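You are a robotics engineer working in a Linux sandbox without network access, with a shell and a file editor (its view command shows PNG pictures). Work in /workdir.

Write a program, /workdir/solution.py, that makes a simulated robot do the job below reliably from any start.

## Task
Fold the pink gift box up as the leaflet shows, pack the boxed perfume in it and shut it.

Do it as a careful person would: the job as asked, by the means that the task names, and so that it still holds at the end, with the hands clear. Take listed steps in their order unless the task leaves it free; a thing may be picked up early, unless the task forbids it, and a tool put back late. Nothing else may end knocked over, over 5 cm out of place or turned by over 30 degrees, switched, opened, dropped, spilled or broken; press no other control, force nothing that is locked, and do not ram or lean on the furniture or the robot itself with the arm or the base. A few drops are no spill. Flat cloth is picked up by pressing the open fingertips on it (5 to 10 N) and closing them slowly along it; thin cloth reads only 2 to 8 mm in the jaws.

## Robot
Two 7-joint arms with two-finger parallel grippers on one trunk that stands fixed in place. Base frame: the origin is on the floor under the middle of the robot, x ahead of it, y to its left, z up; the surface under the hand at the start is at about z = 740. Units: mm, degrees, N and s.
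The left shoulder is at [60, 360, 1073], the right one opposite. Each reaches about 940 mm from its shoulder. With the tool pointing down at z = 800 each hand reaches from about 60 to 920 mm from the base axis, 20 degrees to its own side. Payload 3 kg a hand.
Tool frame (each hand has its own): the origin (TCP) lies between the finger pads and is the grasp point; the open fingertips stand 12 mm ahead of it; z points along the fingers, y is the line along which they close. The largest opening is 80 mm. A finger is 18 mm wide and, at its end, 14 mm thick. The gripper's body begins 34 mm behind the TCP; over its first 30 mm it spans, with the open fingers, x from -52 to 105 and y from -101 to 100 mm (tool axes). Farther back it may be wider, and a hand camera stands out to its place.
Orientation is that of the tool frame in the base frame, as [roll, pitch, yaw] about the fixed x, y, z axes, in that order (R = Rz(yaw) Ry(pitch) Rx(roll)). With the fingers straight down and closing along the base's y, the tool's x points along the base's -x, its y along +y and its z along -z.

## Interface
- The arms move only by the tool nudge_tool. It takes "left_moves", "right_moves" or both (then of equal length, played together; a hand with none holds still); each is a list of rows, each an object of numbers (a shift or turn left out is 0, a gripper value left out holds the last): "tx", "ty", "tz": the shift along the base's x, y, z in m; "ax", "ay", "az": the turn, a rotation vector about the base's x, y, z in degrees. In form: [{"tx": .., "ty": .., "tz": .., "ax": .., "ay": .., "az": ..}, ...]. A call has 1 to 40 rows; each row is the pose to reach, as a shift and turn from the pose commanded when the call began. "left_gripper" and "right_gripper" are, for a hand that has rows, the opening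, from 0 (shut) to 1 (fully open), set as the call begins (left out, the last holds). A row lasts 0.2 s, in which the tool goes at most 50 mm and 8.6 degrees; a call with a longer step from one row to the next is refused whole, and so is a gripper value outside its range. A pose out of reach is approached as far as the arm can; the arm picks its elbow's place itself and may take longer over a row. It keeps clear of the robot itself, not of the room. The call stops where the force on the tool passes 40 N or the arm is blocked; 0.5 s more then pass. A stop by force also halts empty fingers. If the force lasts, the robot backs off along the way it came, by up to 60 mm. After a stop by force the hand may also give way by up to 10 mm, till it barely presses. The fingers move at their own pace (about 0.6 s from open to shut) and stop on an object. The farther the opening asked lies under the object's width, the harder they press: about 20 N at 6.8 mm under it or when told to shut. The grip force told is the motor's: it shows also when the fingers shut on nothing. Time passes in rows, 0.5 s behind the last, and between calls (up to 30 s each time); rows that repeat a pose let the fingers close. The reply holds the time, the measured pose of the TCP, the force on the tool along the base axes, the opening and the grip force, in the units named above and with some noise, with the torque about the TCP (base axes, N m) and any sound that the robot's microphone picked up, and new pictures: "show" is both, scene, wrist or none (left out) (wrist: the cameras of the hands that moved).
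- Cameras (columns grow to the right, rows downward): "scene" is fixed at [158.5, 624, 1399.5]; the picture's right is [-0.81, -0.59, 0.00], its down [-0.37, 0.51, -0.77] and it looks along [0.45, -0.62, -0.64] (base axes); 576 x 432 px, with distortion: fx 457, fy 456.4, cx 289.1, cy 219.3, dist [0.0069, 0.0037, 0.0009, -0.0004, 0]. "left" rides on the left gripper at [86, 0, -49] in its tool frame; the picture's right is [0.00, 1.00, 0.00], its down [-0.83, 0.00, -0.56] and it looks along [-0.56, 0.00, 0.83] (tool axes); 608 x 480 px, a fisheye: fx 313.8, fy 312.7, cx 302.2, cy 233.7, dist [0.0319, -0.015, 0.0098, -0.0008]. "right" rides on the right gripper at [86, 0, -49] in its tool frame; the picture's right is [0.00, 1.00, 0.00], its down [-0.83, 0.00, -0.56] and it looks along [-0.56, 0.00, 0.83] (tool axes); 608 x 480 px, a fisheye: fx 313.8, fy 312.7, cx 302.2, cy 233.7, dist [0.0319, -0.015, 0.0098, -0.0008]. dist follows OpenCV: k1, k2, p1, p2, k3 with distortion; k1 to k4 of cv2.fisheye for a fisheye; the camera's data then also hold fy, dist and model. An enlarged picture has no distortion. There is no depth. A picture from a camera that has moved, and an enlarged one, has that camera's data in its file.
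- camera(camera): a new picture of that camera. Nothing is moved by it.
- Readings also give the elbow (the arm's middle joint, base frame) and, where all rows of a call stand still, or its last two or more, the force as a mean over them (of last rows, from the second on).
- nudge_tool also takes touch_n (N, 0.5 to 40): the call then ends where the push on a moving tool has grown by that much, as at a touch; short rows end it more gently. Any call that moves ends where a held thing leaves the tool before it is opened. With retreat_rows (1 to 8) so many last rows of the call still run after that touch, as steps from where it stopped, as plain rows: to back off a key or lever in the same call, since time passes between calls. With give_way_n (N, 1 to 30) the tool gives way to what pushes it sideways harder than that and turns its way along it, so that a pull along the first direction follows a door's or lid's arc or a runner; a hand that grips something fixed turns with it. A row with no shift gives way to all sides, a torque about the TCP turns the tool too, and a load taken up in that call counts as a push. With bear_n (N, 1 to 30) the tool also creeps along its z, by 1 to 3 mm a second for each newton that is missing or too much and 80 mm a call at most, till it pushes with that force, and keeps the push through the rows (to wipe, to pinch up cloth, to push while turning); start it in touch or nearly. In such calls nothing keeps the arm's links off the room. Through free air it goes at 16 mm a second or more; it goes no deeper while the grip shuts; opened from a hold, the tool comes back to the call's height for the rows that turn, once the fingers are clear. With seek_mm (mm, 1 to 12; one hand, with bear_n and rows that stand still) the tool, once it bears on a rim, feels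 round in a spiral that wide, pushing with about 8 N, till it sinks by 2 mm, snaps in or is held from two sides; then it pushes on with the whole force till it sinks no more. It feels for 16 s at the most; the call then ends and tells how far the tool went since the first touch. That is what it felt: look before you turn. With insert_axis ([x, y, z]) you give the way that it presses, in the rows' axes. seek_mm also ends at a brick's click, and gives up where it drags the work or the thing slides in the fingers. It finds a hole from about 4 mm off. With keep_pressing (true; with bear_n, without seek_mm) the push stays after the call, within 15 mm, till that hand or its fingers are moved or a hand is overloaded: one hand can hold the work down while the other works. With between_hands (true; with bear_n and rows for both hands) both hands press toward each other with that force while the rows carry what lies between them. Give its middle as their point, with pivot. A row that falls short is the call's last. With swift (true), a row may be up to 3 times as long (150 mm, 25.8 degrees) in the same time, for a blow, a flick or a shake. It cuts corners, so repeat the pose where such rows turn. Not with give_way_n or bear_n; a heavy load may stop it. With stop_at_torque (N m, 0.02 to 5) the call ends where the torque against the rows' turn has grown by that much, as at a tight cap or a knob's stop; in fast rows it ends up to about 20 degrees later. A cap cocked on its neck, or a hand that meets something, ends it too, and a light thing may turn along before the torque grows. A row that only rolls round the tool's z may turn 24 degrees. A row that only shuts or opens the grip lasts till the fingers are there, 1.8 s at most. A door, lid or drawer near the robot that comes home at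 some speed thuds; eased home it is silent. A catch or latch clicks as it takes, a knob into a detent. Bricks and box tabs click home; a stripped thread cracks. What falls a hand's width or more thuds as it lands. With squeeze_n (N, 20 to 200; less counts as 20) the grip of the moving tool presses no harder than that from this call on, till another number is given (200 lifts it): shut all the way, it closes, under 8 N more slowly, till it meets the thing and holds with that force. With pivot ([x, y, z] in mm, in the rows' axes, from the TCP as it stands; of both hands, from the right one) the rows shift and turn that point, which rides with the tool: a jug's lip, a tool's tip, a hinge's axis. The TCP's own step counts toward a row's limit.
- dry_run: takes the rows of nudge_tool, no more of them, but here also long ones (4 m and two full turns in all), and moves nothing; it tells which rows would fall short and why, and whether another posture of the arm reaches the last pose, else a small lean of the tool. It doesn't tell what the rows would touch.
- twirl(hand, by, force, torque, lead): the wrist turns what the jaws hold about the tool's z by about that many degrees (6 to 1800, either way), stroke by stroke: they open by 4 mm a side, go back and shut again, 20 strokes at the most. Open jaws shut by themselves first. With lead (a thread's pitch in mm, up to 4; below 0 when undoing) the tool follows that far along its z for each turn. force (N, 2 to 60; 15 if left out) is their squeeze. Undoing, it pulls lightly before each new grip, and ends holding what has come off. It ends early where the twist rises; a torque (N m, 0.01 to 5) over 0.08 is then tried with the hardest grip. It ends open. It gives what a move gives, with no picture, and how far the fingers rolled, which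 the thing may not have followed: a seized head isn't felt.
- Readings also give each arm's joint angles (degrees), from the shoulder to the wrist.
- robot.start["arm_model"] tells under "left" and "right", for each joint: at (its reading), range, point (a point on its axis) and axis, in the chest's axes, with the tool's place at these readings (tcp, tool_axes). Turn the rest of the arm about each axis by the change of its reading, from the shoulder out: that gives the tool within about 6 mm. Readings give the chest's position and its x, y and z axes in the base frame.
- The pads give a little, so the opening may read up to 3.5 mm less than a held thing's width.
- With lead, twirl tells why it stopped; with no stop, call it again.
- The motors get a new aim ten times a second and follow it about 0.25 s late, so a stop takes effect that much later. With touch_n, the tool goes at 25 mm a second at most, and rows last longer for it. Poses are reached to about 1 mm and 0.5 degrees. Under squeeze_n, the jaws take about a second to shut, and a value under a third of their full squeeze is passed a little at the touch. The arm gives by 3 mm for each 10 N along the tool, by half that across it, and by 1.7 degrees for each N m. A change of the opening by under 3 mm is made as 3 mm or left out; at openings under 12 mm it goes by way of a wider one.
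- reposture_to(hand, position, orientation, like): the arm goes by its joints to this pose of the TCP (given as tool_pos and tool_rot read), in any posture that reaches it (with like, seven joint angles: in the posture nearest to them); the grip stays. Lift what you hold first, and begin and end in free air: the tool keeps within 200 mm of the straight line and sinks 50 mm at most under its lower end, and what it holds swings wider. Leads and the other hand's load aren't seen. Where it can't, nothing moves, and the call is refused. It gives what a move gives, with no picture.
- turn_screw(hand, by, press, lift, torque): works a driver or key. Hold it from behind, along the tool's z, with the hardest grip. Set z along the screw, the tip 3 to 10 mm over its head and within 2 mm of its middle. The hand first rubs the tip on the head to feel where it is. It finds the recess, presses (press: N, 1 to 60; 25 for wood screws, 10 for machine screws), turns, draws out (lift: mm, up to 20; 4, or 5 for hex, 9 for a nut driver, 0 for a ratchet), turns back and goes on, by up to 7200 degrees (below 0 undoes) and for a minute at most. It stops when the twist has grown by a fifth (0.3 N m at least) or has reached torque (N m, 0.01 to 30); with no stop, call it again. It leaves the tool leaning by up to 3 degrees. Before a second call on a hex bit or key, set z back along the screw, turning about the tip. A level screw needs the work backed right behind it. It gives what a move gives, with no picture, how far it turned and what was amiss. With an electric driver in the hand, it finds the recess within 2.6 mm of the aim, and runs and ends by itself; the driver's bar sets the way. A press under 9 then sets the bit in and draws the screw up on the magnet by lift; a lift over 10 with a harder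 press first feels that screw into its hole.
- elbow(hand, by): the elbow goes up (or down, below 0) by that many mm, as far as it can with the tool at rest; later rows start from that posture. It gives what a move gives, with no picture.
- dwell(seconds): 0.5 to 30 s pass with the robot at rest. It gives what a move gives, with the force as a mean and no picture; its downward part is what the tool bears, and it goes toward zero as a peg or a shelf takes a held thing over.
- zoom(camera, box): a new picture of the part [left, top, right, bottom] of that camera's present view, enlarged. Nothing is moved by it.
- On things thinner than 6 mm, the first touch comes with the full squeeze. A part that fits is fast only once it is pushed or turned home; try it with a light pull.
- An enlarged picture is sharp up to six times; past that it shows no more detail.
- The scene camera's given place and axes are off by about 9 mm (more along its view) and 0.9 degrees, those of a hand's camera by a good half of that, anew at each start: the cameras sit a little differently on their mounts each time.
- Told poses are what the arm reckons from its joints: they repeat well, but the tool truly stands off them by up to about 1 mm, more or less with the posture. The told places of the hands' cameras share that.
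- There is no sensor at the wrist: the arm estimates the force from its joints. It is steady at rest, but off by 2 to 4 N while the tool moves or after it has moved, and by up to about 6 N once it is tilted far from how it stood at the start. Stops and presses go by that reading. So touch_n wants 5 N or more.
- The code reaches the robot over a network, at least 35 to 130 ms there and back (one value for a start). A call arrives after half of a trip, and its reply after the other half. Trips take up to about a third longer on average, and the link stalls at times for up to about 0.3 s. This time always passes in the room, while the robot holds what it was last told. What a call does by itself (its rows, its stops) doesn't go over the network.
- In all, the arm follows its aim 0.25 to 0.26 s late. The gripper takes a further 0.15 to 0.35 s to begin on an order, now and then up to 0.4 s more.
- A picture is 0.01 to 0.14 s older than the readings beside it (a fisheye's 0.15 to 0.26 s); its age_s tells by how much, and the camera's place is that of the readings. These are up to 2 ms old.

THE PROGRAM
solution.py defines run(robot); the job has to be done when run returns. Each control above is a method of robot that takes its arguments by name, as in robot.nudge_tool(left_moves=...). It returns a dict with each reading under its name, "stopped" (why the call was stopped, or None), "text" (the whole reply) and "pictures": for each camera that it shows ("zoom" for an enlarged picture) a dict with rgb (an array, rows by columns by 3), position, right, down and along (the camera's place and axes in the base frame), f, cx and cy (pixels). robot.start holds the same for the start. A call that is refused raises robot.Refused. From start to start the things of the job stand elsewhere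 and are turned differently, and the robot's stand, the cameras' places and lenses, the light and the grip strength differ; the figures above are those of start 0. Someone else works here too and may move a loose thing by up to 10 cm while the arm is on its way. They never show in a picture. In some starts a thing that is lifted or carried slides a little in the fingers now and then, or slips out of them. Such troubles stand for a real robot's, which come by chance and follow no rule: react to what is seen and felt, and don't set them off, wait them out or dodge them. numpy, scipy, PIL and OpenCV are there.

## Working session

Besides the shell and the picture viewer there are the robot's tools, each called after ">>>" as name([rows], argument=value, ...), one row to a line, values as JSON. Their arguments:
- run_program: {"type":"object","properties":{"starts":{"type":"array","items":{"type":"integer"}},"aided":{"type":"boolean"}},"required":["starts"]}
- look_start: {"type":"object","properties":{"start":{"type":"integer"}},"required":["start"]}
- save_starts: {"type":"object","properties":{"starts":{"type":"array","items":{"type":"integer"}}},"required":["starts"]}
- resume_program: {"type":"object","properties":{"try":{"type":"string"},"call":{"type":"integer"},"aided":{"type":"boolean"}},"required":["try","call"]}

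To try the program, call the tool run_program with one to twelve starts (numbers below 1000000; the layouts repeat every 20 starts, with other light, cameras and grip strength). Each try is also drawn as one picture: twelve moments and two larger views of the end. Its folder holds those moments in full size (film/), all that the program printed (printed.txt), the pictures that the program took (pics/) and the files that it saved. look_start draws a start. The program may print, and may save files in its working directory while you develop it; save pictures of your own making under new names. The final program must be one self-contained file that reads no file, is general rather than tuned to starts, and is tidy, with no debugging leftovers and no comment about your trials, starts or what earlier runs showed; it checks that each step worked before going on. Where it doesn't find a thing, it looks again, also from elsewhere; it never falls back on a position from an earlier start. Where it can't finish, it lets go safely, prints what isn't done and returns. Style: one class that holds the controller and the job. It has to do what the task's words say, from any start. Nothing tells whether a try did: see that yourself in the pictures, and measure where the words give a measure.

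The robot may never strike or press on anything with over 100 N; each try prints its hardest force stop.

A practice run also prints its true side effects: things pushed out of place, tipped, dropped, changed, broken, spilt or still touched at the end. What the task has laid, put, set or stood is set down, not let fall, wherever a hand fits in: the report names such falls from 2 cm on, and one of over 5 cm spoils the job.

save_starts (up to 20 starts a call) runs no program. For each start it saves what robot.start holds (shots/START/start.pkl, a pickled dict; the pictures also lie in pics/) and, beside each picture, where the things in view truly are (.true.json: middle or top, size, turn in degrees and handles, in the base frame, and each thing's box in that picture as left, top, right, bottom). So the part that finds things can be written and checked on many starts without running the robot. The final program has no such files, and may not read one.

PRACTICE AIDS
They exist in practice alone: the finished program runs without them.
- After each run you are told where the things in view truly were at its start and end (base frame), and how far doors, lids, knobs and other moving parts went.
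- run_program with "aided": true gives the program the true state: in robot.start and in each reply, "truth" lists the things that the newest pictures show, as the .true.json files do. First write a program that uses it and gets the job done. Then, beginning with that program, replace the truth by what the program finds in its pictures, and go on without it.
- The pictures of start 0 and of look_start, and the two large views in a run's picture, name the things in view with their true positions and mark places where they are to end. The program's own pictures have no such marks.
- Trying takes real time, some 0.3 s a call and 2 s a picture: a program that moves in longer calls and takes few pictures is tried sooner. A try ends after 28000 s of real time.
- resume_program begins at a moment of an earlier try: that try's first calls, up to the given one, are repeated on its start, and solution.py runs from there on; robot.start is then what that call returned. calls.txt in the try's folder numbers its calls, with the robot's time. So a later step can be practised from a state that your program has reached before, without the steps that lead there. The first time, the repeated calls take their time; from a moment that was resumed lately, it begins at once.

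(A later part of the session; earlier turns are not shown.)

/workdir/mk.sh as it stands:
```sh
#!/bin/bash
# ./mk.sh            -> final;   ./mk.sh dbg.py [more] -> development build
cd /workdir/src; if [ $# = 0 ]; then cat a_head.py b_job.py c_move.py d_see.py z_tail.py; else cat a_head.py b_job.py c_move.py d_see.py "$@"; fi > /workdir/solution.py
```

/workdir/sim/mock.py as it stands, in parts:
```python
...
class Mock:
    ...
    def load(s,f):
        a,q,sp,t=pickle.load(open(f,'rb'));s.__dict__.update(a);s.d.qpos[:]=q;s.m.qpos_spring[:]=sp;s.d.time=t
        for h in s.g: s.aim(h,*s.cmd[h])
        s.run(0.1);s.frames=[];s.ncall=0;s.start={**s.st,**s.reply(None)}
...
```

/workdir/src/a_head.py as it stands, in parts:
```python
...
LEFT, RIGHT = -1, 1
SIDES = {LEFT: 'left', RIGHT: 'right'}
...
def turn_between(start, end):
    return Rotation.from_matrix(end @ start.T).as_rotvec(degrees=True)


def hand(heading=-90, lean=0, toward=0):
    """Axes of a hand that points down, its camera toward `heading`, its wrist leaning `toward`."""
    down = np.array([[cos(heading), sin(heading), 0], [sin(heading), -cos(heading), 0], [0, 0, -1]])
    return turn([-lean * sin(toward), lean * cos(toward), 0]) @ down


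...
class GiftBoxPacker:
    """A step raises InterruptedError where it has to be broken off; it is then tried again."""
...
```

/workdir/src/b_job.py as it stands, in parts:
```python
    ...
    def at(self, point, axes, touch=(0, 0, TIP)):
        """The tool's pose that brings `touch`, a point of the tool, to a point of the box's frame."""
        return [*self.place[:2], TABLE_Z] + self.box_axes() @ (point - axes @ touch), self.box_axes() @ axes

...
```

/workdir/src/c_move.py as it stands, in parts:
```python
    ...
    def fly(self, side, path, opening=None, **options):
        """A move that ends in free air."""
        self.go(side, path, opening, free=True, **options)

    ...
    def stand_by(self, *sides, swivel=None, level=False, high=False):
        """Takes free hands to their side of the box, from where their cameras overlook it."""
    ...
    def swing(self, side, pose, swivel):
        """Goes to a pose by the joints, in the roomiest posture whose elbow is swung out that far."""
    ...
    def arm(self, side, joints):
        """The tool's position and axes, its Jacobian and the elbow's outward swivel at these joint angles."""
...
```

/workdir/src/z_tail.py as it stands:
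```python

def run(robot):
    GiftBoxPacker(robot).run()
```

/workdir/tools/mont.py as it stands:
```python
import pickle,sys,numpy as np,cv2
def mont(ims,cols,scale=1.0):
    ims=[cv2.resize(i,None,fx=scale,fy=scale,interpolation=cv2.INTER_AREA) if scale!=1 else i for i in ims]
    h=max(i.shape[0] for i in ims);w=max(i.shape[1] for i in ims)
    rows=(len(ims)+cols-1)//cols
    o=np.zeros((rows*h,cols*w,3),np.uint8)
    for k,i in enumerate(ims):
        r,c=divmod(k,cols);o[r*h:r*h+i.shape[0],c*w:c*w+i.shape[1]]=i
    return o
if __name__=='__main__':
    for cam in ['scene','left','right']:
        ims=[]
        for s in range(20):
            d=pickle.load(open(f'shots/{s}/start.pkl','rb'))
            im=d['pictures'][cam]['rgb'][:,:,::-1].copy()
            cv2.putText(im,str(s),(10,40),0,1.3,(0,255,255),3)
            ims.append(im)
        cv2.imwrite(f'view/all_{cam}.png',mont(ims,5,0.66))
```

```bash
cd /workdir && cut -c1-190 runs/039_start0/log.txt | sed -n 76,175p
```

```text
[85] press:510 t=154 R p=184,1,15 o=66 F=2,-0,8 | F=83 B=82 rbe=-7 | d=-0,0,-0
[86] press:511 t=155 R p=184,1,15 o=66 F=6,-3,24 bear=22 | F=83 B=82 rbe=-7 | d=-0,0,-0
[87] stand_by:744 t=156 L p=-200,-20,232 o=80 F=0,2,1 R F=5,-3,22 | F=83 B=82 rbe=-7 | d=-0,0,-0
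[89] drag:524 t=159 R p=157,17,15 o=66 F=8,-5,22 | F=83 B=81 lbe=-7 rbe=-7 | d=-25,-9,7
[90] release:580 t=161 R p=185,0,87 o=66 F=-1,-3,-1 | F=83 B=81 lbe=-7 rbe=-7 | d=1,-1,-0
[91] stand_by:744 t=162 L p=-200,-20,232 o=80 F=2,1,1 R p=199,-20,232 o=80 F=-2,-1,-3 | lbe=-7 rbe=-7 | d=1,-1,-0
   q l -86,52,102,141,-56,68,-13 sw=53 r -60,50,95,132,-55,68,1 sw=51 place 513,69,-90
## fold_back_ear(-1,) 0
[94] hold_panel:531 t=164 R p=190,1,112 o=66 F=-0,0,1 | F=83 B=81 rbe=-7 | d=-0,-0,0
[95] press:510 t=166 R p=184,-0,15 o=66 F=-0,-2,3 | F=83 B=81 rbe=-7 | d=-0,-0,0
[96] press:511 t=168 R p=184,0,15 o=66 F=6,-5,22 bear=22 | F=83 B=81 rbe=-7 | d=-0,-0,0
[98] fold_back_ear:287 t=170 L p=-135,47,24 o=50 F=-1,0,-0 R F=5,-5,22 | B=81 lbe=-7 rbe=-7 | d=0,0,-0
[99] fold_back_ear:288 t=172 L p=-119,-5,21 o=50 F=-2,1,-1 R F=5,-5,22 | F=83 B=82 lbe=61 rbe=-7 | d=0,-0,0
[100] fold_back_ear:289 t=173 L p=-119,-5,21 o=50 F=-2,1,-1 R p=184,-0,15 o=66 F=5,-5,22 | F=83 B=82 lbe=62 rbe=-7 | d=0,-0,0
[101] fold_back_ear:290 t=176 L p=-91,-3,36 o=50 F=-1,1,0 R F=5,-5,22 | F=83 B=82 lbe=64 rbe=-7 | d=0,-0,0
[102] fold_back_ear:292 t=179 L p=-29,26,40 o=50 F=-1,2,1 R F=5,-5,22 | F=83 B=69 lbe=143 rbe=-7 | d=0,-0,0
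[103] fold_back_ear:294 t=183 L p=-29,26,40 o=50 F=-1,2,1 R p=184,-0,15 o=66 F=5,-5,22 | F=83 B=69 lbe=142 rbe=-7 | d=0,-0,0
[104] fold_back_ear:295 t=185 L p=-71,14,42 o=50 F=-0,1,1 R F=6,-5,22 | F=83 B=69 lbe=82 rbe=-7 | d=0,-0,0
[105] fold_back_ear:296 t=188 L p=-130,-80,143 o=50 F=0,1,0 R F=5,-5,22 | F=83 lbe=82 rbe=-7 | d=0,-0,0
[106] stand_by:744 t=189 L p=-200,-20,231 o=80 F=1,-1,-1 R F=5,-5,23 | F=83 B=69 lbe=82 rbe=-7 | d=0,-0,0
   q l -81,72,102,139,-69,84,-5 sw=74 r -39,64,62,125,-81,54,-13 sw=55 place 513,69,-90
## fold_front_ear(-1,) 0
[108] fold_front_ear:311 t=192 L p=-138,-106,20 o=40 F=-1,1,-0 R F=5,-5,22 | F=83 B=69 lbe=82 rbe=-7 | d=0,-0,0
[109] fold_front_ear:312 t=194 L p=-106,-47,21 o=40 F=-2,1,-1 R F=4,-5,22 | F=86 B=69 lfe=81 lbe=82 rbe=-7 | d=0,0,-0
[110] fold_front_ear:313 t=195 L p=-107,-47,21 o=40 F=-2,1,-1 R p=184,-0,15 o=66 F=5,-5,22 | F=86 B=69 lfe=80 lbe=82 rbe=-7 | d=0,0,-0
[111] fold_front_ear:314 t=198 L p=-69,-61,38 o=40 F=-1,2,-1 R F=5,-4,22 | F=72 B=69 lfe=147 lbe=82 rbe=-7 | d=-0,0,-0
[112] fold_front_ear:316 t=203 L p=-69,-61,38 o=40 F=-1,1,-1 R p=184,-0,15 o=66 F=5,-5,22 | F=72 B=69 lfe=146 lbe=82 rbe=-7 | d=-0,0,-0
[113] fold_front_ear:317 t=205 L p=-112,-66,93 o=40 F=-1,0,0 R F=4,-5,22 | F=79 lfe=85 lbe=82 rbe=-7 | d=-0,0,-0
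[114] stand_by:744 t=207 L p=-200,-20,232 o=80 F=0,2,2 R F=5,-5,22 | F=79 B=69 lfe=85 lbe=82 rbe=-7 | d=0,0,0
   q l -84,58,102,140,-60,73,-10 sw=60 r -39,64,62,125,-81,54,-13 sw=55 place 513,69,-90
## fold_back_ear(1,) 0
[116] hold_panel:531 t=208 L p=-189,-0,112 o=66 F=1,0,1 R F=2,-4,22 | F=79 lfe=85 lbe=82 rbe=-7 | d=-0,0,-0
[117] press:510 t=210 L p=-185,-0,15 o=66 F=-0,-1,8 R F=4,-4,22 | F=79 lfe=85 lbe=82 rbe=-7 | d=-0,0,-0
[118] press:511 t=212 L p=-185,-0,15 o=66 F=-3,-4,21 R F=4,-4,21 bear=22 | F=79 lfe=85 lbe=82 rbe=-7 | d=-0,0,-0
[119] release:580 t=214 L F=-2,-4,21 R p=185,-1,86 o=66 F=-2,-0,-2 | F=79 lfe=85 lbe=82 rbe=-7 | d=-0,0,-0
[120] stand_by:744 t=216 L F=-3,-5,23 R p=200,-18,232 o=80 F=1,-1,-1 | F=79 B=69 lfe=85 lbe=82 | d=-0,0,-0
[122] raise_back_wall:328 t=220 L F=-3,-6,23 R p=30,161,196 o=0 F=-0,-0,-0 | F=79 B=69 lfe=84 lbe=82 rbe=-7 | d=0,0,0
[123] raise_back_wall:329 t=222 L F=-3,-5,21 R p=30,39,207 o=0 F=1,1,0 | F=79 B=93 LID=7 lfe=84 lbe=82 rbe=-7 | d=0,0,-0
[124] raise_back_wall:330 t=224 L p=-184,-1,15 o=66 F=-3,-5,22 R p=30,39,207 o=0 F=1,1,-0 | F=79 B=93 LID=7 lfe=84 lbe=82 rbe=-7 | d=0,0,-0
[125] raise_back_wall:331 t=227 L F=-3,-5,21 R p=190,89,272 o=0 F=1,2,0 | F=79 B=83 lfe=84 lbe=82 rbe=-7 | d=0,-0,-0
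[126] stand_by:744 t=229 L F=-4,-5,22 R p=200,-19,232 o=80 F=-0,-0,2 | F=79 B=83 lfe=84 lbe=82 | d=0,-0,-0
[128] fold_back_ear:287 t=232 L F=-3,-5,22 R p=135,46,24 o=50 F=-1,-1,-0 | B=82 lfe=84 lbe=82 rbe=-7 | d=-0,0,0
[129] fold_back_ear:288 t=234 L F=-2,-5,22 R p=120,-5,20 o=50 F=1,1,1 | F=79 B=83 lfe=84 lbe=82 rbe=61 | d=0,0,0
[130] fold_back_ear:289 t=236 L p=-184,-1,15 o=66 F=-3,-5,22 R p=119,-5,20 o=50 F=-0,1,1 | F=79 B=83 lfe=84 lbe=82 rbe=62 | d=0,0,0
[131] fold_back_ear:290 t=238 L F=-3,-5,22 R p=89,-2,35 o=50 F=1,0,-0 | F=79 B=82 lfe=84 lbe=82 rbe=66 | d=0,0,0
[132] fold_back_ear:292 t=241 L F=-3,-5,22 R p=30,27,39 o=50 F=1,-1,-0 | F=79 B=68 lfe=84 lbe=82 rbe=143 | d=0,0,0
[133] fold_back_ear:294 t=246 L p=-184,-1,15 o=66 F=-3,-5,22 R p=30,27,39 o=50 F=1,-1,-0 | F=79 B=68 lfe=84 lbe=82 rbe=143 | d=0,0,0
[134] fold_back_ear:295 t=247 L F=-3,-5,22 R p=70,14,41 o=50 F=2,1,-1 | F=79 B=68 lfe=84 lbe=82 rbe=82 | d=0,0,0
[135] fold_back_ear:296 t=250 L F=-3,-5,22 R p=129,-80,142 o=50 F=1,0,0 | F=79 lfe=84 lbe=82 rbe=82 | d=0,0,0
[136] stand_by:744 t=252 L F=-3,-5,22 R p=200,-19,232 o=80 F=1,0,-2 | F=79 B=68 lfe=84 lbe=82 rbe=82 | d=0,0,0
   q l -63,68,67,134,-89,59,-25 sw=62 r -58,66,98,131,-67,80,8 sw=69 place 513,69,-90
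## fold_front_ear(1,) 0
[138] fold_front_ear:311 t=255 L F=-3,-5,22 R p=139,-107,20 o=40 F=-1,-1,-2 | F=79 B=68 lfe=84 lbe=82 rbe=82 | d=-0,0,0
[139] fold_front_ear:312 t=257 L F=-2,-4,22 R p=107,-47,20 o=40 F=1,-2,-1 | F=86 B=68 lfe=84 rfe=80 lbe=82 rbe=82 | d=-0,1,0
[140] fold_front_ear:313 t=258 L p=-185,-1,15 o=66 F=-2,-4,22 R p=107,-47,21 o=40 F=1,-1,-1 | F=86 B=68 lfe=84 rfe=80 lbe=82 rbe=82 | d=-0,1,0
[141] fold_front_ear:314 t=262 L F=-2,-4,21 R p=69,-61,39 o=40 F=2,2,1 | F=73 B=68 lfe=84 rfe=148 lbe=82 rbe=82 | d=-0,1,0
[142] fold_front_ear:316 t=266 L p=-185,-1,15 o=66 F=-2,-4,21 R p=69,-60,39 o=40 F=2,2,1 | F=73 B=68 lfe=84 rfe=147 lbe=82 rbe=82 | d=-0,1,0
[143] fold_front_ear:317 t=268 L F=-2,-4,21 R p=112,-66,92 o=40 F=-2,-1,-2 | F=78 lfe=84 rfe=85 lbe=82 rbe=82 | d=-0,1,0
[144] stand_by:744 t=270 L F=-2,-4,21 R p=199,-20,233 o=80 F=-0,0,-1 | F=78 B=68 lfe=84 rfe=85 lbe=82 rbe=82 | d=0,1,0
   q l -63,68,67,133,-89,59,-25 sw=62 r -59,60,97,132,-62,75,6 sw=62 place 514,69,-90
## fold_side_wall(1,) 0
[146] raise_back_wall:328 t=274 L F=-3,-5,22 R p=30,165,195 o=0 F=-1,-0,0 | F=78 B=68 lfe=84 rfe=85 lbe=82 rbe=82 | d=0,0,0
[147] raise_back_wall:329 t=275 L F=-2,-5,21 R p=31,40,206 o=0 F=0,1,1 | F=78 B=93 LID=6 lfe=84 rfe=85 lbe=82 rbe=82 | d=-0,-0,-0
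[148] raise_back_wall:330 t=278 L p=-184,-1,15 o=66 F=-3,-5,22 R p=31,39,207 o=0 F=1,1,1 | F=78 B=93 LID=7 lfe=84 rfe=85 lbe=82 rbe=82 | d=-0,-0,-0
[149] raise_back_wall:331 t=281 L F=-2,-5,22 R p=190,91,271 o=0 F=1,-2,1 | F=78 B=83 lfe=84 rfe=85 lbe=82 rbe=82 | d=-0,-0,-0
[150] stand_by:744 t=284 L F=-3,-5,22 R p=200,-20,232 o=80 F=-0,-2,-1 | F=78 B=83 lfe=84 rfe=85 lbe=82 | d=-0,-0,-0
[152] release:580 t=286 L p=-185,-1,87 o=66 F=2,0,0 | F=78 B=83 lfe=84 rfe=85 lbe=82 | d=0,0,0
[153] stand_by:744 t=287 L p=-200,-20,232 o=80 F=1,1,-1 | lfe=84 rfe=85 lbe=82 rbe=82 | d=-0,0,0
[156] hold_wall:542 t=290 L p=-53,-54,44 o=40 F=0,-1,-0 | F=78 B=83 lfe=84 rfe=85 lbe=82 rbe=82 | d=0,-0,-0
[157] hold_wall:544 t=292 L p=-53,-53,44 o=3 F=0,-0,-0 | B=81 lfe=84 rfe=85 lbe=82 rbe=82 | d=-2,1,0
[159] raise_side_wall:362 t=295 L F=-0,-0,-1 R p=239,-28,120 o=0 F=-0,-0,2 | B=80 lfe=84 rfe=85 lbe=82 rbe=82 | d=0,0,0
[160] raise_side_wall:363 t=297 L p=-64,-53,51 o=3 F=-1,0,0 R p=238,-28,61 o=0 F=-1,-1,0 | B=80 lfe=84 rfe=85 lbe=82 lo=14 | d=-4,3,-0 tilt=14
[161] raise_side_wall:364 t=298 L F=-1,0,0 R p=213,-29,72 o=0 F=1,-0,-0 | B=80 lfe=84 rfe=85 lbe=82 lo=13 | d=-5,2,0 tilt=14
[162] raise_side_wall:365 t=299 L p=-53,-54,44 o=3 F=-2,0,-1 R p=199,-29,67 o=0 F=1,-1,1 | B=80 lfe=84 rfe=85 lbe=82 rbe=82 ro=26 rt=11 ri=10 | d=-2,0,0
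[163] raise_side_wall:367 t=301 L p=-53,-54,44 o=3 F=-3,-1,15 bear=15 | B=80 lfe=84 rfe=85 lbe=82 rbe=82 ro=26 rt=11 ri=10 | d=-2,0,0
[164] raise_side_wall:368 t=303 L F=-2,-0,15 R p=85,-17,121 o=0 F=3,-3,-0 | B=79 lfe=84 lbe=82 rt=10 ri=9 | d=-2,0,0
[165] raise_side_wall:370 t=306 L p=-53,-54,44 o=3 F=-2,-1,15 R p=85,-17,121 o=0 F=2,-3,0 | B=79 lfe=84 lbe=82 rt=10 ri=9 | d=-2,0,0
[166] roll_side_wall:380 t=307 L F=-5,-1,15 R p=143,-1,114 o=0 F=0,-0,0 | B=79 lfe=84 rfe=88 lbe=82 rbe=83 ro=67 rt=3 ri=3 | d=-2,0,0
[167] roll_side_wall:381 t=308 L F=-3,-0,15 R p=127,-1,117 o=48 F=2,-1,0 | B=79 lfe=84 lbe=82 rbe=88 ro=86 rt=5 ri=5 | d=-2,0,0
[168] roll_side_wall:382 t=310 L F=-3,-1,15 R p=74,-1,74 o=48 F=-0,-0,2 | B=79 lfe=84 lbe=82 rbe=92 rt=49 ri=46 | d=-2,0,0
[169] roll_side_wall:384 t=313 L p=-53,-54,44 o=3 F=-3,-1,14 R p=74,-1,74 o=48 F=-2,-0,2 | B=79 lfe=84 lbe=82 rt=50 ri=46 | d=-2,0,0
[170] roll_side_wall:385 t=314 L F=-3,-1,14 R p=74,-1,63 o=48 F=2,0,2 | B=79 lfe=84 lbe=82 rbe=93 rt=63 ri=51 | d=-2,0,0
[171] roll_side_wall:386 t=316 L F=-3,-1,15 R p=70,-1,32 o=40 F=-1,-3,3 | B=80 lfe=84 lbe=82 ro=88 rt=70 ri=76 | d=-2,1,-0
[172] roll_side_wall:388 t=317 L F=-3,-1,15 R p=74,-1,33 o=33 F=-2,-1,2 | B=80 lfe=84 lbe=82 ro=88 rt=68 ri=84 | d=-2,1,-0
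[173] roll_side_wall:388 t=318 L F=-3,-1,14 R p=78,-1,32 o=24 F=-2,-2,1 | B=80 lfe=84 lbe=82 rt=67 ri=95 | d=-1,0,-0
[174] roll_side_wall:388 t=319 L F=-2,-0,14 R p=81,-1,32 o=18 F=-4,-1,-1 | B=80 lfe=84 lbe=82 rt=65 ri=104 | d=-1,0,-0
[175] roll_side_wall:388 t=320 L F=-1,0,14 R p=84,-2,32 o=12 F=-6,-1,-0 | B=80 lfe=84 lbe=82 rt=65 ri=111 | d=-0,0,-0
[176] roll_side_wall:389 t=321 L F=-0,0,14 R p=83,-1,30 o=13 F=-4,-2,5 | B=80 lfe=84 lbe=82 rt=63 ri=112 | d=-0,0,-0
[177] roll_side_wall:391 t=323 L F=1,0,14 R p=83,-1,29 o=13 F=0,-5,20 bear=20 | B=81 lfe=84 lbe=82 rt=68 ri=108 | d=-0,0,-0
[178] roll_side_wall:391 t=325 L F=0,0,16 R p=83,-1,29 o=13 F=2,-7,28 bear=29 | B=82 lfe=84 lbe=82 rt=71 ri=105 | d=-0,0,-0
[179] roll_side_wall:391 t=328 L F=0,0,16 R p=83,-1,29 o=13 F=3,-8,30 bear=29 | B=82 lfe=84 lbe=82 rt=71 ri=105 | d=-0,0,-0
[180] roll_side_wall:391 t=329 L F=0,0,-1 R p=83,-1,29 o=18 F=-2,0,2 bear=29 STOP stopped in row 4 (right hand):  at 40 N  | B=82 lfe=84 lbe=82 rt=69 ri=102 | d=-0,-0,-1
[181] let_go:608 t=331 L F=1,0,-1 R p=83,-0,29 o=38 F=-0,-1,5 | B=82 lfe=84 lbe=82 rt=69 ri=92 | d=-0,0,-0
[182] let_go:610 t=334 L F=-1,1,-1 R p=83,-1,269 o=38 F=1,-1,-1 | B=81 lfe=84 rfe=86 lbe=82 rbe=82 ri=62 | d=-1,1,-0
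[183] stand_by:744 t=337 L F=-1,0,-1 R p=201,-20,232 o=80 F=-0,1,-1 | B=81 lfe=84 rfe=86 lbe=82 rbe=82 ro=50 ri=62 | d=-1,1,-1
[184] release:574 t=338 L p=-53,-53,44 o=30 F=-1,0,-1 | F=84 B=80 lfe=84 rfe=85 lbe=82 rbe=82 ro=50 ri=62 | d=-1,1,-1
[185] release:575 t=340 L p=-112,-103,134 o=30 F=-0,0,-0 | F=84 B=80 lfe=84 lbe=82 rt=40 ri=62 | d=-1,1,-0
[186] stand_by:744 t=342 L p=-200,-20,232 o=80 F=1,-0,-1 | lfe=84 rfe=85 lbe=82 rbe=82 ro=50 rt=40 ri=62 | d=-1,1,-1
   q l -85,54,102,141,-58,70,-12 sw=55 r -58,63,97,131,-65,78,6 sw=66 place 515,71,-90
## FAILED
```

```bash
cd /workdir && for f in $(grep -l "heard=click" runs/*/printed.txt); do echo $f; grep -B7 -A3 "heard=click" $f | cut -c1-250; done; grep -n "def side_roll" -A22 exp/s*.py | cut -c1-240; grep -n "roll_side_wall:3[89]" runs/039_start0/log.txt | sed -n 16,60p | cut -c1-180
```

```text
runs/028_start0/printed.txt
[1] bear 10 t=260 R p=85,-1,32 e=0.0,0.0,0.0 F=4,-2,10 o=9 | F=90 B=84 LID=1 lfe=84 rfe=90 lbe=83 rbe=90 lo=1 ro=90 rt=69 ri=111 | 525,155,741 -87 0
      []
[2] bear 18 t=262 R p=85,-1,32 e=0.0,0.0,0.0 F=8,-5,19 o=9 | F=90 B=84 LID=1 lfe=84 rfe=90 lbe=83 rbe=90 lo=1 ro=90 rt=69 ri=111 | 525,155,741 -87 0
      []
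[3] bear 28 t=264 R p=85,-0,28 e=0.0,0.0,0.0 F=12,-2,28 o=10 heard=click, click | F=90 B=87 LID=1 lfe=84 rfe=90 lbe=83 rbe=90 lo=1 ro=90 rt=80 ri=100 | 525,155,741 -87 0
      ['heard']
[4] cam right
       | F=90 B=87 LID=1 lfe=84 rfe=90 lbe=83 rbe=90 lo=1 ro=90 rt=80 ri=100 | 525,155,741 -87 0
runs/030_start0/printed.txt
[1] close t=323 L p=-85,-0,28 e=0.0,0.0,0.0 F=-5,-3,28 o=10 heard=click, click | F=90 B=89 LID=1 lfe=90 rfe=90 lbe=90 rbe=90 lo=90 ro=90 lt=81 rt=90 li=99 ri=90 | 527,156,741 -87 0
[2] home t=325 L p=-84,-0,27 e=0.0,0.0,0.0 F=-6,-5,25 o=13 | F=90 B=89 LID=1 lfe=90 rfe=90 lbe=90 rbe=90 lo=90 ro=90 lt=91 rt=90 li=89 ri=90 | 527,156,741 -87 0
  OFF left [-0.9  0.1 -9.3] 0 
[4] out t=328 L p=-84,-1,88 e=-0.1,-0.9,-9.3 F=-1,2,0 o=24 | F=90 B=89 LID=1 lfe=90 rfe=90 lbe=90 rbe=90 lo=90 ro=90 lt=91 rt=90 li=88 ri=90 | 527,156,742 -87 0
exp/s3.py:53:def side_roll(c,s):
exp/s3.py-54-    h=SIDE[s];R=hand(-90);g=48;n=SN[s];a=angs(c)
exp/s3.py-55-    P=lambda u,z,g=g:c.at([s*u,0,z],R,(0,s*(g/2+13.5),12))
exp/s3.py-56-    mv(c,h,[P(100,102,0),P(130,102,0)],tag=None);mv(c,h,[c.cmd[h]]*3+[P(89,105)],g,tag='up2')
exp/s3.py-57-    mv(c,h,[P(88.3+1.5*cosd(f)-r*sind(f),59.5+r*cosd(f)+1.5*sind(f)) for f,r in zip(range(15,91,15),(47,48,49,50,51,51))],tag='over');c.dwell(2)
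exp/s3.py-58-    mv(c,h,[P(37.3,50)],tag='down')
exp/s3.py-59-    T=lambda g,z:c.at([s*(90.5-g/2),0,z],R)
exp/s3.py-60-    mv(c,h,[T(40,50)]*3,40,tag='40');mv(c,h,[T(40,z) for z in (40,30,20)],tag='low')
exp/s3.py-61-    for g in (32,24,17,11): mv(c,h,[T(g,20)]*3,g,tag=str(g))
exp/s3.py-62-    mv(c,h,[T(11,17)]*2,tag=None)
exp/s3.py-63-    mv(c,h,[c.cmd[h]]*6,bear_n=22,tag='palm');latch(c,h)
exp/s3.py-64-def latch(c,h):
exp/s3.py-65-    for k in range(3):
exp/s3.py-66-        r=mv(c,h,[c.cmd[h]]*10,0,bear_n=28,squeeze_n=20+15*k,tag='close')
exp/s3.py-67-        r2=mv(c,h,[c.cmd[h]]*10,13,bear_n=26,tag='home')
exp/s3.py-68-        if r.get('heard') or r2.get('heard'): break
exp/s3.py-69-    mv(c,h,[c.cmd[h]]*4,24,tag=None);mv(c,h,c.up(h,70),tag='out',free=True)
exp/s3.py-70-def wall_free(c,h):
exp/s3.py-71-    s=1 if h==R_ else -1
exp/s3.py-72-    mv(c,h,[c.cmd[h]]*4,30,tag=None,free=True);mv(c,h,(c.cmd[h][0]+c.bR@A([s*25,-4,60]),c.cmd[h][1]),tag=None,free=True)
186:[201] roll_side_wall:380 t=360 L F=-3,-1,15 R p=144,-1,114 o=0 F=-1,-1,0 | B=79 lfe=84 rfe=86 lbe=82 rbe=82 ro=50 rt=40 ri=62 | d=0,1,0
187:[202] roll_side_wall:381 t=362 L F=0,0,15 R p=128,-0,117 o=48 F=0,-2,-0 | B=79 lfe=84 rfe=86 lbe=82 rbe=82 ro=50 rt=40 ri=62 | d=0,1,0
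188:[203] roll_side_wall:382 t=364 L F=-2,-2,15 R p=75,-0,73 o=48 F=0,-0,3 | B=79 lfe=84 rfe=86 lbe=82 rbe=82 ro=48 rt=46 ri=71 | d=0,1,0
189:[204] roll_side_wall:384 t=366 L p=-53,-53,44 o=3 F=-2,-2,15 R p=75,-0,73 o=48 F=0,-0,3 | B=79 lfe=84 rfe=86 lbe=82 rbe=82 ro=48 rt=45 ri=71 | d=0,1,0
190:[205] roll_side_wall:385 t=367 L F=-2,-1,15 R p=75,0,71 o=50 F=7,-2,24 | B=79 lfe=84 rfe=86 lbe=82 rbe=80 ro=46 rt=51 ri=66 | d=0,1,0
191:[206] roll_side_wall:386 t=369 L F=-2,-0,1 R p=68,1,73 o=40 F=2,-2,8 STOP stopped in row 6 (right hand):  at 64 N  | B=79 lfe=84 rfe=86 lbe=82 rbe=87 ro=55 rt=51 ri=65 | d=-1,2
210:[227] roll_side_wall:380 t=400 L F=-1,-1,14 R p=144,-0,114 o=0 F=-1,-1,-0 | B=78 lfe=84 rfe=86 lbe=82 rbe=82 ro=47 rt=40 ri=62 | d=0,0,0
211:[228] roll_side_wall:381 t=402 L F=-1,-1,14 R p=128,0,118 o=48 F=-1,1,-0 | B=78 lfe=84 rfe=86 lbe=82 rbe=82 ro=47 rt=40 ri=62 | d=0,0,0
212:[229] roll_side_wall:382 t=403 L F=-0,1,14 R p=75,0,73 o=48 F=0,-1,0 | B=78 lfe=84 rfe=86 lbe=82 rbe=82 ro=45 rt=46 ri=72 | d=-0,0,0
213:[230] roll_side_wall:384 t=406 L p=-53,-54,44 o=3 F=-0,1,14 R p=75,0,73 o=48 F=0,-1,0 | B=78 lfe=84 rfe=86 lbe=82 rbe=82 ro=45 rt=46 ri=71 | d=0,0,0
214:[231] roll_side_wall:385 t=407 L F=-0,1,16 R p=75,0,71 o=49 F=5,-3,20 | B=78 lfe=84 rfe=85 lbe=82 rbe=81 ro=44 rt=50 ri=68 | d=-0,0,0
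215:[232] roll_side_wall:386 t=408 L F=-0,1,2 R p=69,1,74 o=40 F=2,-2,6 STOP stopped in row 7 (right hand):  at 58 N  | B=78 lfe=84 rfe=86 lbe=82 rbe=88 ro=52 rt=52 ri=64 | d=-1,1,
```

```bash
cd /workdir && sed -n '/## square_blank/,/## fold_front_wall 1/p' runs/039_start13/log.txt | cut -c1-170 | grep -v "square_blank:15\|release"; echo; sed -n '/## square_blank/,/## fold_back_wall 1/p' runs/039_start17/log.txt | cut -c1-170 | grep -v "square_blank:15\|release\|press"
```

```text
## square_blank 0
[23] press:510 t=29 R p=0,29,15 o=80 F=-0,-0,4 |  | d=0,0,0
[24] press:511 t=31 R p=0,29,15 o=80 F=3,-3,15 bear=14 |  | d=0,0,0
[25] drag:524 t=33 R p=4,56,15 o=80 F=-1,-6,15 |  | d=0,23,-3
   q l 13,-22,-13,156,-7,46,-69 sw=5 r 30,21,18,122,-10,38,56 sw=6 place 410,73,-89
## lift_walls 0
[31] tip_blank_up:187 t=40 L p=-170,199,141 o=30 F=0,0,-0 R p=9,-86,82 o=80 F=-1,2,-0 |  | d=-0,-0,0
[32] press:510 t=42 R p=10,-86,15 o=80 F=1,-2,9 |  | d=-0,-0,0
[33] press:511 t=43 R p=10,-86,15 o=80 F=3,-5,24 bear=24 |  | d=-0,-0,0
[34] tip_blank_up:191 t=46 L p=-112,232,12 o=30 F=-1,1,2 R F=6,-5,25 |  | d=-0,0,-0
[35] tip_blank_up:193 t=47 L p=-96,234,14 o=29 F=-5,5,0 R F=5,-5,24 |  | d=1,1,-1
[36] tip_blank_up:196 t=51 L p=-92,25,288 o=29 F=-7,2,-1 R F=6,-1,23 | F=70 B=6 TUCK=-6 | d=6,3,-3 tilt=70
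[37] tip_blank_up:197 t=55 L p=-92,25,288 o=29 F=-7,1,-1 R p=10,-84,16 o=80 F=6,-1,24 | F=70 B=6 TUCK=-5 | d=6,3,-3 tilt=70
[38] tip_blank_up:198 t=58 L p=-128,203,139 o=30 F=1,1,-0 R F=5,2,25 | F=22 | d=5,4,-3 tilt=22
[39] tip_blank_up:199 t=59 L p=-207,200,181 o=80 F=2,1,-1 R F=4,2,24 | F=22 | d=5,4,-3 tilt=22
[41] lift_back_wall:212 t=62 L p=-32,235,120 o=80 F=1,2,-1 R F=3,1,24 | F=22 | d=0,0,0 tilt=22
[43] press:510 t=66 R p=29,-17,18 o=80 F=1,3,12 | F=29 B=15 LID=11 | d=-0,-4,1 tilt=3
[44] press:511 t=67 R p=29,-18,18 o=80 F=1,-0,7 bear=20 STOP stopped in row 2 (right hand):  at 40 N  | F=29 B=15 LID=10 | d=-0,-4,1 tilt=3
[45] let_go:608 t=68 L p=-33,235,120 o=80 F=2,4,-2 R F=2,-0,7 | F=29 B=15 LID=10 | d=-0,-4,1 tilt=3
[46] let_go:610 t=71 L p=-85,235,269 o=80 F=2,2,-2 R F=1,1,3 | F=29 B=3 | d=-1,-4,1
[47] stand_by:744 t=74 L p=-200,-20,233 o=80 F=-0,0,0 R F=0,0,1 | F=29 B=3 | d=-1,-4,1
[49] stand_by:744 t=78 R p=200,-20,232 o=80 F=-0,1,1 | F=29 | d=-1,-4,1 tilt=1
   q l 0,-27,16,161,10,46,-60 sw=-8 r 34,-17,0,154,0,43,-28 sw=-0 place 414,68,-92
## FAILED
## lift_walls 1
[52] tip_blank_up:187 t=81 L p=-170,200,141 o=30 F=-1,-1,-1 R p=9,-86,82 o=80 F=-0,0,1 | F=29 | d=-0,-0,0 tilt=1
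[53] press:510 t=83 R p=10,-86,15 o=80 F=1,-2,6 | F=22 | d=-2,3,1 tilt=23
[54] press:511 t=84 R p=10,-86,15 o=80 F=7,-5,24 bear=24 | F=22 | d=-2,3,1 tilt=23
[55] tip_blank_up:199 t=86 L p=-206,199,181 o=80 F=1,1,-1 R F=6,-5,24 | F=22 | d=-2,3,1 tilt=23
[57] lift_back_wall:212 t=89 L p=-32,234,124 o=80 F=0,3,-1 R F=6,-5,24 | F=22 lo=3 | d=0,-0,-0 tilt=22
[59] press:510 t=93 R p=29,-18,18 o=80 F=2,4,11 | F=29 B=17 LID=10 | d=-1,-2,-0 tilt=3
[60] press:511 t=95 R p=29,-18,16 o=80 F=3,0,20 bear=20 | F=29 B=19 LID=12 | d=-1,-2,-0
[61] lift_back_wall:215 t=97 L p=-33,30,219 o=80 F=3,5,-2 R F=3,1,20 | F=29 B=95 LID=9 | d=-1,-2,-0
[62] lift_back_wall:216 t=100 L p=-33,31,219 o=80 F=3,4,-2 R p=29,-18,16 o=80 F=3,0,20 | F=29 B=95 LID=9 | d=-1,-2,-0
[63] lift_back_wall:217 t=103 L p=-134,213,148 o=80 F=3,3,-2 R F=4,1,20 | F=29 B=46 | d=-1,-2,-0
[65] stand_by:744 t=108 L p=-200,-20,232 o=80 F=-0,0,-1 R p=200,-21,232 o=80 F=-1,0,1 |  | d=-0,-2,-0
   q l -26,-36,44,161,32,51,-74 sw=-27 r 41,-16,-6,152,-2,44,-29 sw=2 place 411,70,-90
## fold_front_wall 0
[68] hold_panel:531 t=110 R p=190,0,112 o=68 F=-0,-0,1 | F=29 B=46 | d=0,0,-0
[69] press:510 t=112 R p=184,-0,15 o=66 F=-1,-3,9 | F=29 B=46 | d=-0,0,-0
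[70] press:511 t=113 R p=184,-0,15 o=66 F=2,-6,24 bear=22 | F=29 B=46 | d=-0,0,-0
[72] fold_front_wall:229 t=116 L p=5,-127,25 o=50 F=-0,-0,0 R F=0,-6,20 | F=29 B=46 | d=-0,-0,0
[73] fold_front_wall:230 t=121 L p=6,-38,55 o=50 F=0,-3,1 R F=1,-5,22 | F=120 B=46 | d=-0,3,-1
[74] let_go:608 t=123 L p=5,-38,56 o=70 F=-0,-2,1 R F=1,-4,22 | F=120 B=46 | d=-0,3,-0
[75] let_go:610 t=126 L p=5,-37,270 o=70 F=1,0,-0 R F=2,-4,22 | F=65 B=46 | d=0,3,-0
[76] stand_by:744 t=128 L p=-200,-21,231 o=80 F=1,0,0 R F=1,-4,22 | F=65 B=46 | d=0,2,-0
[78] stand_by:744 t=132 R p=200,-20,232 o=80 F=-0,0,0 | F=65 | d=-0,2,-0
   q l -103,57,116,158,-55,68,-9 sw=54 r 39,-16,-4,153,-2,44,-28 sw=1 place 411,71,-91
## FAILED
## fold_front_wall 1

## square_blank 0
[25] drag:524 t=33 R p=87,13,15 o=79 F=-6,1,13 |  | d=68,-15,-1
   q l 3,3,-3,129,0,48,-75 sw=-0 r 35,39,3,89,-2,51,40 sw=2 place 587,88,-87
## lift_walls 0
[31] tip_blank_up:187 t=40 L p=-170,200,142 o=30 F=1,0,-0 R p=10,-86,82 o=80 F=-1,2,1 |  | d=0,0,0
[34] tip_blank_up:191 t=46 L p=-111,232,12 o=29 F=-2,0,4 R F=4,-5,24 |  | d=-1,1,-0
[35] tip_blank_up:193 t=47 L p=-96,234,14 o=29 F=-4,7,-0 R F=4,-5,24 |  | d=1,2,-1
[36] tip_blank_up:196 t=51 L p=-92,25,286 o=29 F=-6,1,-3 R F=5,2,24 | F=70 B=6 TUCK=-5 | d=5,5,-3 tilt=70
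[37] tip_blank_up:197 t=55 L p=-92,25,286 o=29 F=-6,1,-3 R p=9,-82,16 o=80 F=6,1,25 | F=69 B=6 TUCK=-5 | d=6,5,-3 tilt=70
[38] tip_blank_up:198 t=58 L p=-128,203,138 o=30 F=0,0,-0 R F=3,2,23 | F=20 | d=5,5,-3 tilt=20
[39] tip_blank_up:199 t=59 L p=-207,200,181 o=80 F=2,2,-1 R F=3,3,22 | F=20 | d=5,5,-3 tilt=20
[41] lift_back_wall:212 t=62 L p=-33,238,110 o=80 F=0,1,-1 R F=3,2,23 | F=20 | d=0,0,0 tilt=20
[45] lift_back_wall:215 t=70 L p=-33,30,217 o=80 F=0,3,-2 R F=5,-2,19 | F=29 B=94 LID=9 | d=-1,-5,1
[46] lift_back_wall:216 t=72 L p=-33,30,218 o=80 F=-1,2,-2 R p=30,-18,17 o=80 F=4,-3,20 | F=29 B=95 LID=9 | d=-1,-5,1
[47] lift_back_wall:217 t=76 L p=-135,212,148 o=80 F=1,1,-2 R F=5,-3,20 | F=29 B=46 | d=-1,-5,1
[49] stand_by:744 t=81 L p=-200,-20,232 o=80 F=0,1,0 R p=200,-20,232 o=80 F=-1,1,0 |  | d=-1,-5,1
   q l -1,2,10,131,-1,46,-56 sw=0 r 14,10,12,121,-3,48,-38 sw=2 place 587,84,-89
## fold_front_wall 0
[52] hold_panel:531 t=82 R p=190,-0,112 o=66 F=0,-0,1 | F=29 B=46 | d=-0,0,-0
[56] fold_front_wall:229 t=89 L p=5,-126,25 o=50 F=-0,-1,0 R F=4,-7,24 | F=29 B=46 | d=0,0,-0
[57] fold_front_wall:230 t=94 L p=5,-24,44 o=50 F=-3,-9,12 R F=2,-2,20 | F=140 B=46 lfe=-5 rfe=-5 | d=-0,4,-1
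[58] fold_front_wall:231 t=99 L p=5,-23,42 o=50 F=-1,-4,7 R p=184,2,15 o=66 F=3,-5,23 | F=143 B=46 lfe=-14 rfe=-14 | d=-0,4,-1
[59] fold_front_wall:232 t=101 L p=5,-89,130 o=50 F=-0,0,-0 R F=2,-3,20 | F=83 B=46 | d=-0,4,-1
[60] stand_by:744 t=104 L p=-200,-19,233 o=80 F=-0,0,-0 R F=2,-4,21 | F=83 B=46 | d=-0,4,-1
   q l -2,2,10,133,-0,46,-55 sw=0 r 15,39,10,115,-14,27,-55 sw=7 place 591,84,-90
## fold_back_wall 0
[62] fold_back_wall:248 t=108 L p=-10,222,153 o=0 F=-0,0,-1 R F=2,-4,22 | F=83 B=46 | d=-0,-0,0
[63] fold_back_wall:249 t=110 L p=-10,19,197 o=0 F=-0,1,-0 R F=1,-1,20 | F=83 B=100 LID=7 | d=-0,-1,0
[64] fold_back_wall:251 t=114 L p=-10,32,39 o=0 F=1,6,12 R F=2,-2,22 | F=83 B=140 lbe=-5 rbe=-5 | d=-0,-1,0
[65] fold_back_wall:253 t=119 L p=-10,30,37 o=0 F=1,2,9 R p=184,0,15 o=66 F=2,-2,22 | F=83 B=143 lbe=-16 rbe=-16 | d=-0,-1,0
[66] fold_back_wall:254 t=122 L p=-10,103,204 o=0 F=0,-1,1 R F=2,-2,23 | F=83 B=82 | d=-0,-2,0
[67] let_go:608 t=124 L p=-10,103,204 o=20 F=0,-1,1 R F=2,-2,23 | F=83 B=82 | d=-0,-2,0
[68] let_go:610 t=125 L p=-11,103,205 o=20 F=0,-0,1 R F=2,-2,22 | F=83 B=82 | d=-0,-2,0
[69] stand_by:744 t=128 L p=-200,-20,232 o=80 F=1,0,-0 R F=2,-2,23 | F=83 B=82 | d=-0,-2,1
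[71] stand_by:744 t=131 R p=200,-20,232 o=80 F=-1,1,0 |  | d=0,-3,0
   q l -8,2,17,132,-1,46,-55 sw=1 r 13,10,13,121,-3,48,-38 sw=2 place 591,84,-90
## FAILED
## fold_back_wall 1
```

```bash
cd /workdir && sed -n '/## fold_front_wall 1/,/## fold_front_wall 2/p' runs/039_start13/log.txt | cut -c1-170; python - <<'E'
import pickle
s=pickle.load(open('shots/0/start.pkl','rb'));print(s['arm_model']['left']['range'],s['arm_model']['right']['range'])
for n in (0,13,17):
    s=pickle.load(open(f'shots/{n}/start.pkl','rb'));print(s['chest position'],s['arm_model']['left']['point'][1])
E
wc -l sim/mock.py; grep -n "def \|armcheck" sim/mock.py | cut -c1-200; grep -n "elbow(" exp/*.py | cut -c1-200 | head
```

```text
## fold_front_wall 1
[81] hold_panel:531 t=134 R p=189,-0,112 o=68 F=0,-1,0 | F=65 B=46 | d=-0,-0,0
[82] press:510 t=136 R p=184,0,15 o=65 F=0,-1,5 | F=65 B=46 | d=-0,-0,-0
[83] press:511 t=138 R p=184,0,15 o=65 F=4,-5,22 bear=22 | F=65 B=46 | d=-0,-0,-0
[85] fold_front_wall:229 t=140 L p=-1,-100,114 o=50 F=-1,-1,0 R F=4,-5,22 | F=65 B=46 | d=0,0,-0
[86] let_go:608 t=142 L p=-1,-101,114 o=70 F=0,0,0 R F=4,-6,23 | F=65 B=46 | d=0,0,-0
[87] let_go:610 t=144 L p=-2,-101,270 o=70 F=1,-0,1 R F=4,-5,22 | F=65 B=46 | d=0,-0,0
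[88] stand_by:744 t=146 L p=-200,-20,232 o=80 F=0,-0,0 R F=5,-6,23 | F=65 B=46 | d=0,0,0
[89] release:580 t=148 R p=185,0,87 o=65 F=-1,0,-0 | F=65 B=46 | d=0,0,0
[90] stand_by:744 t=150 R p=200,-20,232 o=80 F=-1,-1,0 | F=65 | d=0,0,-0
   q l -98,64,113,157,-60,75,-6 sw=62 r 41,-16,-6,152,-2,44,-27 sw=2 place 413,71,-91
## FAILED
## fold_front_wall 2
[[-164.0, 164.0], [-99.0, 99.0], [-164.0, 164.0], [6.0, 174.0], [-164.0, 164.0], [-33.0, 179.0], [-209.0, 119.0]] [[-164.0, 164.0], [-99.0, 99.0], [-164.0, 164.0], [6.0, 174.0], [-164.0, 164.0], [-33.0, 179.0], [-209.0, 119.0]]
[-0.2, 0.0, 1073.0] [60.0, 360.0, 0.0]
[-0.1, -0.0, 1073.1] [60.0, 360.0, 0.0]
[0.2, 0.1, 1073.0] [60.0, 360.0, 0.0]
209 sim/mock.py
7:def vs(V): return ' '.join(f'{v:.6f}' for v in (A(V)/1000).ravel())
8:def build(P,perf):
10:    def geom(V,attr):
14:    def body(n):
39:def wxyz(R): q=Rot.from_matrix(R).as_quat();return np.r_[q[3],q[:3]]
42:    def __init__(s,start=0,pose=None,ang=None,**par):
55:        s.frames=[];s.warn={};s.tag=('',False);s.ncall=0;s.film=False;s.armcheck=True;s.verbose=True
57:    def lock(s,side):
60:    def aim(s,h,p,R):
62:    def pose(s,h): b=s.d.body(h);return b.xpos*1000,b.xmat.reshape(3,3).copy()
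63:    def contacts(s,lim=3):
68:    def force(s,h):
72:    def cforce(s,h):
79:    def run(s,t):
90:    def watch(s):
97:    def clear(s,hs):
107:    def arms(s):
108:        if not s.armcheck: return
121:    def nudge_tool(s,left_moves=None,right_moves=None,left_gripper=None,right_gripper=None,show=None,touch_n=None,bear_n=None,insert_axis=None,keep_pressing=False,squeeze_n=None,swift=False,**kw):
135:        def creep(h,ax,fn,dt): return ax*np.clip((fn+s.force(h)@ax)*2.0,-16,16)*dt
136:        def tick(dt):
164:    def angles(s): return dict(zip(s.names,np.degrees(s.d.qpos[s.qi])))
165:    def state(s):
167:    def snap(s,tag): s.frames.append((tag,s.state()))
168:    def reply(s,stop):
182:    def reposture_to(s,hand,position,orientation,like):
187:    def dwell(s,seconds): s.run(min(seconds,6));return s.reply(None)
188:    def camera(s,camera): return s.reply(None)
189:    def zoom(s,camera,box): return s.reply(None)
190:    def save(s,f): pickle.dump(({k:getattr(s,k) for k in('cmd','g','gcur','keep','q','peak','rest')},s.d.qpos.copy(),s.m.qpos_spring.copy(),s.d.time),open(f,'wb'))
191:    def load(s,f):
195:def draw(st,arm,az=-60,el=25,dist=800,size=(480,400),f=900,at=(0,0,50),arms=True):
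204:def sheet(frames,arm,out,views=({},),cols=4,**kw):
exp/e17.py:7:        r=c.note(robot.elbow(hand=h,by=-120));J('elbow',r);print(r['text'][:200].split('clock')[0])
exp/e17.py:10:        r=c.note(robot.elbow(hand=h,by=-100));J('elbow',r)
```

View /workdir/runs/039_start13/film.png

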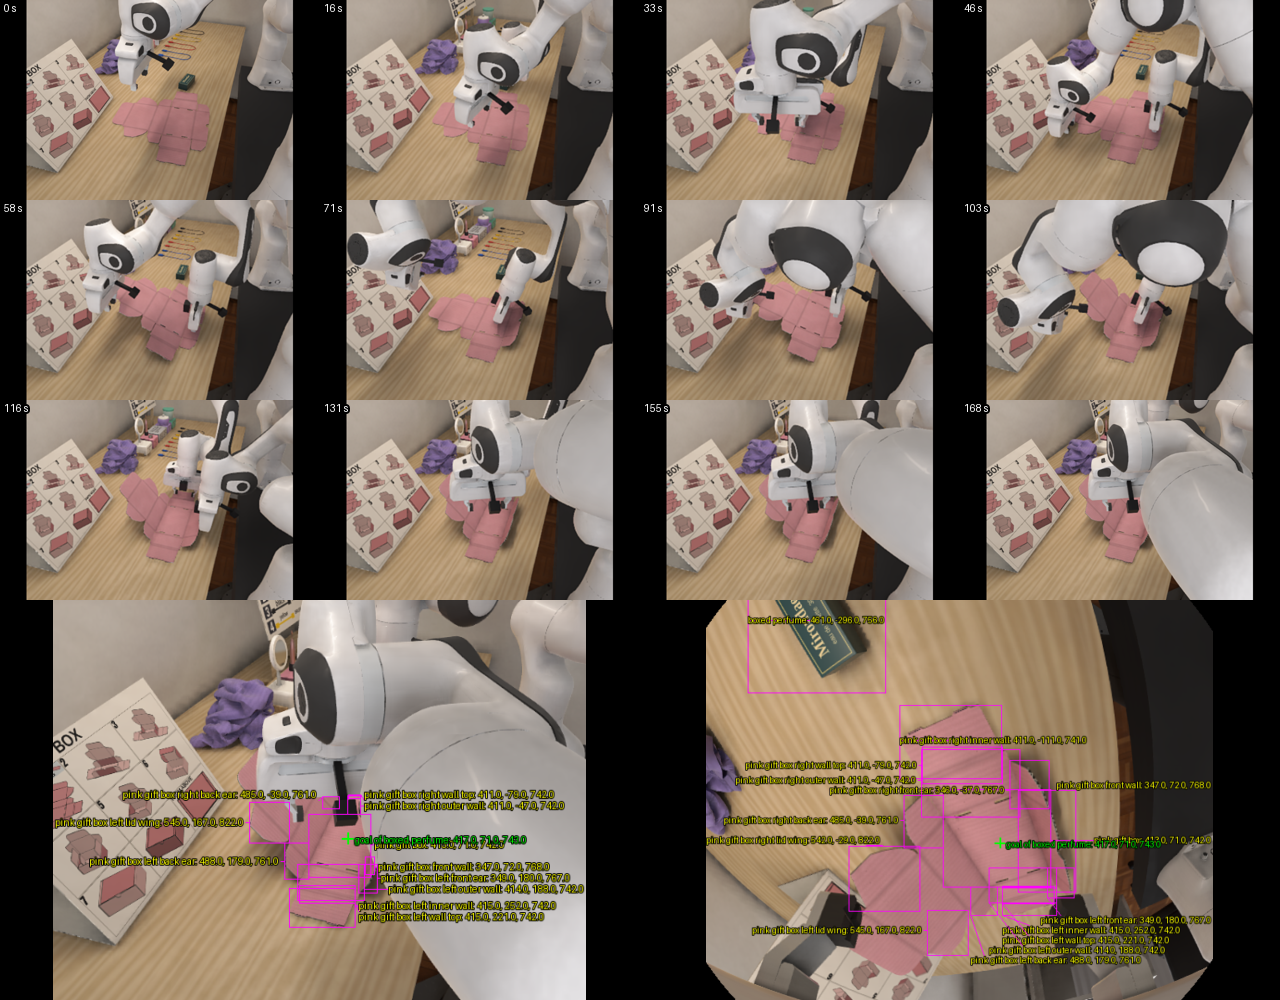

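```bash
cd /workdir && cat > src/x1.py <<'E'

def run(robot):
    c=GiftBoxPacker(robot);c.place=np.array([413.,71,-91])
    def rows(side,poses):
        p,a=c.aim[side]
        return [dict(zip(('tx','ty','tz','ax','ay','az'),np.r_[(q[0]-p)/1000,turn_between(a,q[1])].tolist())) for q in poses]
    def J(t): print(t,*[np.round(c.reading[h+'_joint angles']).astype(int).tolist() for h in SIDES.values()],[round(c.arm(s,c.reading[h+'_joint angles'])[3]) for s,h in SIDES.items()])
    def probe(t,pts):
        r=robot.dry_run(left_moves=rows(LEFT,[c.at(p,hand()) for p in pts]));print(t,r['text'][:420])
    c.stand_by(LEFT,RIGHT);J('sb')
    c.fly(RIGHT,[c.at([190,0,100],hand(0)),c.at([184,0,10],hand(0))],66);J('R')
    probe('a',[[5,-127,110],[5,-127,20],[5,-60,50],[5,-38,50],[5,-24,40]])
    probe('b',[[-30,-24,110]]+[[x,-24,40] for x in (-30,-20,-10,0,5,10,15,20,25,30)])
    c.swing(LEFT,c.at([-200,-20,260],hand(-155)),55);J('swL')
    probe('c',[[-60,-100,110]]+[[x,-100,110] for x in (-30,-20,-10,0,5,10,15,20,25,30)])
    c.fly(RIGHT,[c.at([190,0,200],hand(0))]);c.swing(RIGHT,c.at([200,-20,260],hand(-25)),30);J('swR')
    c.fly(RIGHT,[c.at([190,0,100],hand(0)),c.at([184,0,10],hand(0))],66);J('R')
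    probe('d',[[-60,-100,110]]+[[x,-100,110] for x in (-30,-20,-10,0,5,10,15,20,25,30)])
    probe('e',[[-30,-24,110]]+[[x,-24,40] for x in (-30,-20,-10,0,5,10,15,20,25,30)])
    for by in (-60,-40,80):
        z=c.reading['left_elbow'][2];t=c.reading['clock'];c.reading=robot.elbow(hand='left',by=-by);J(f"elbow {-by} {c.reading['left_elbow'][2]-z:.0f} {c.reading['clock']-t:.1f}s")
E
./mk.sh x1.py
```

```text
(no output)
```

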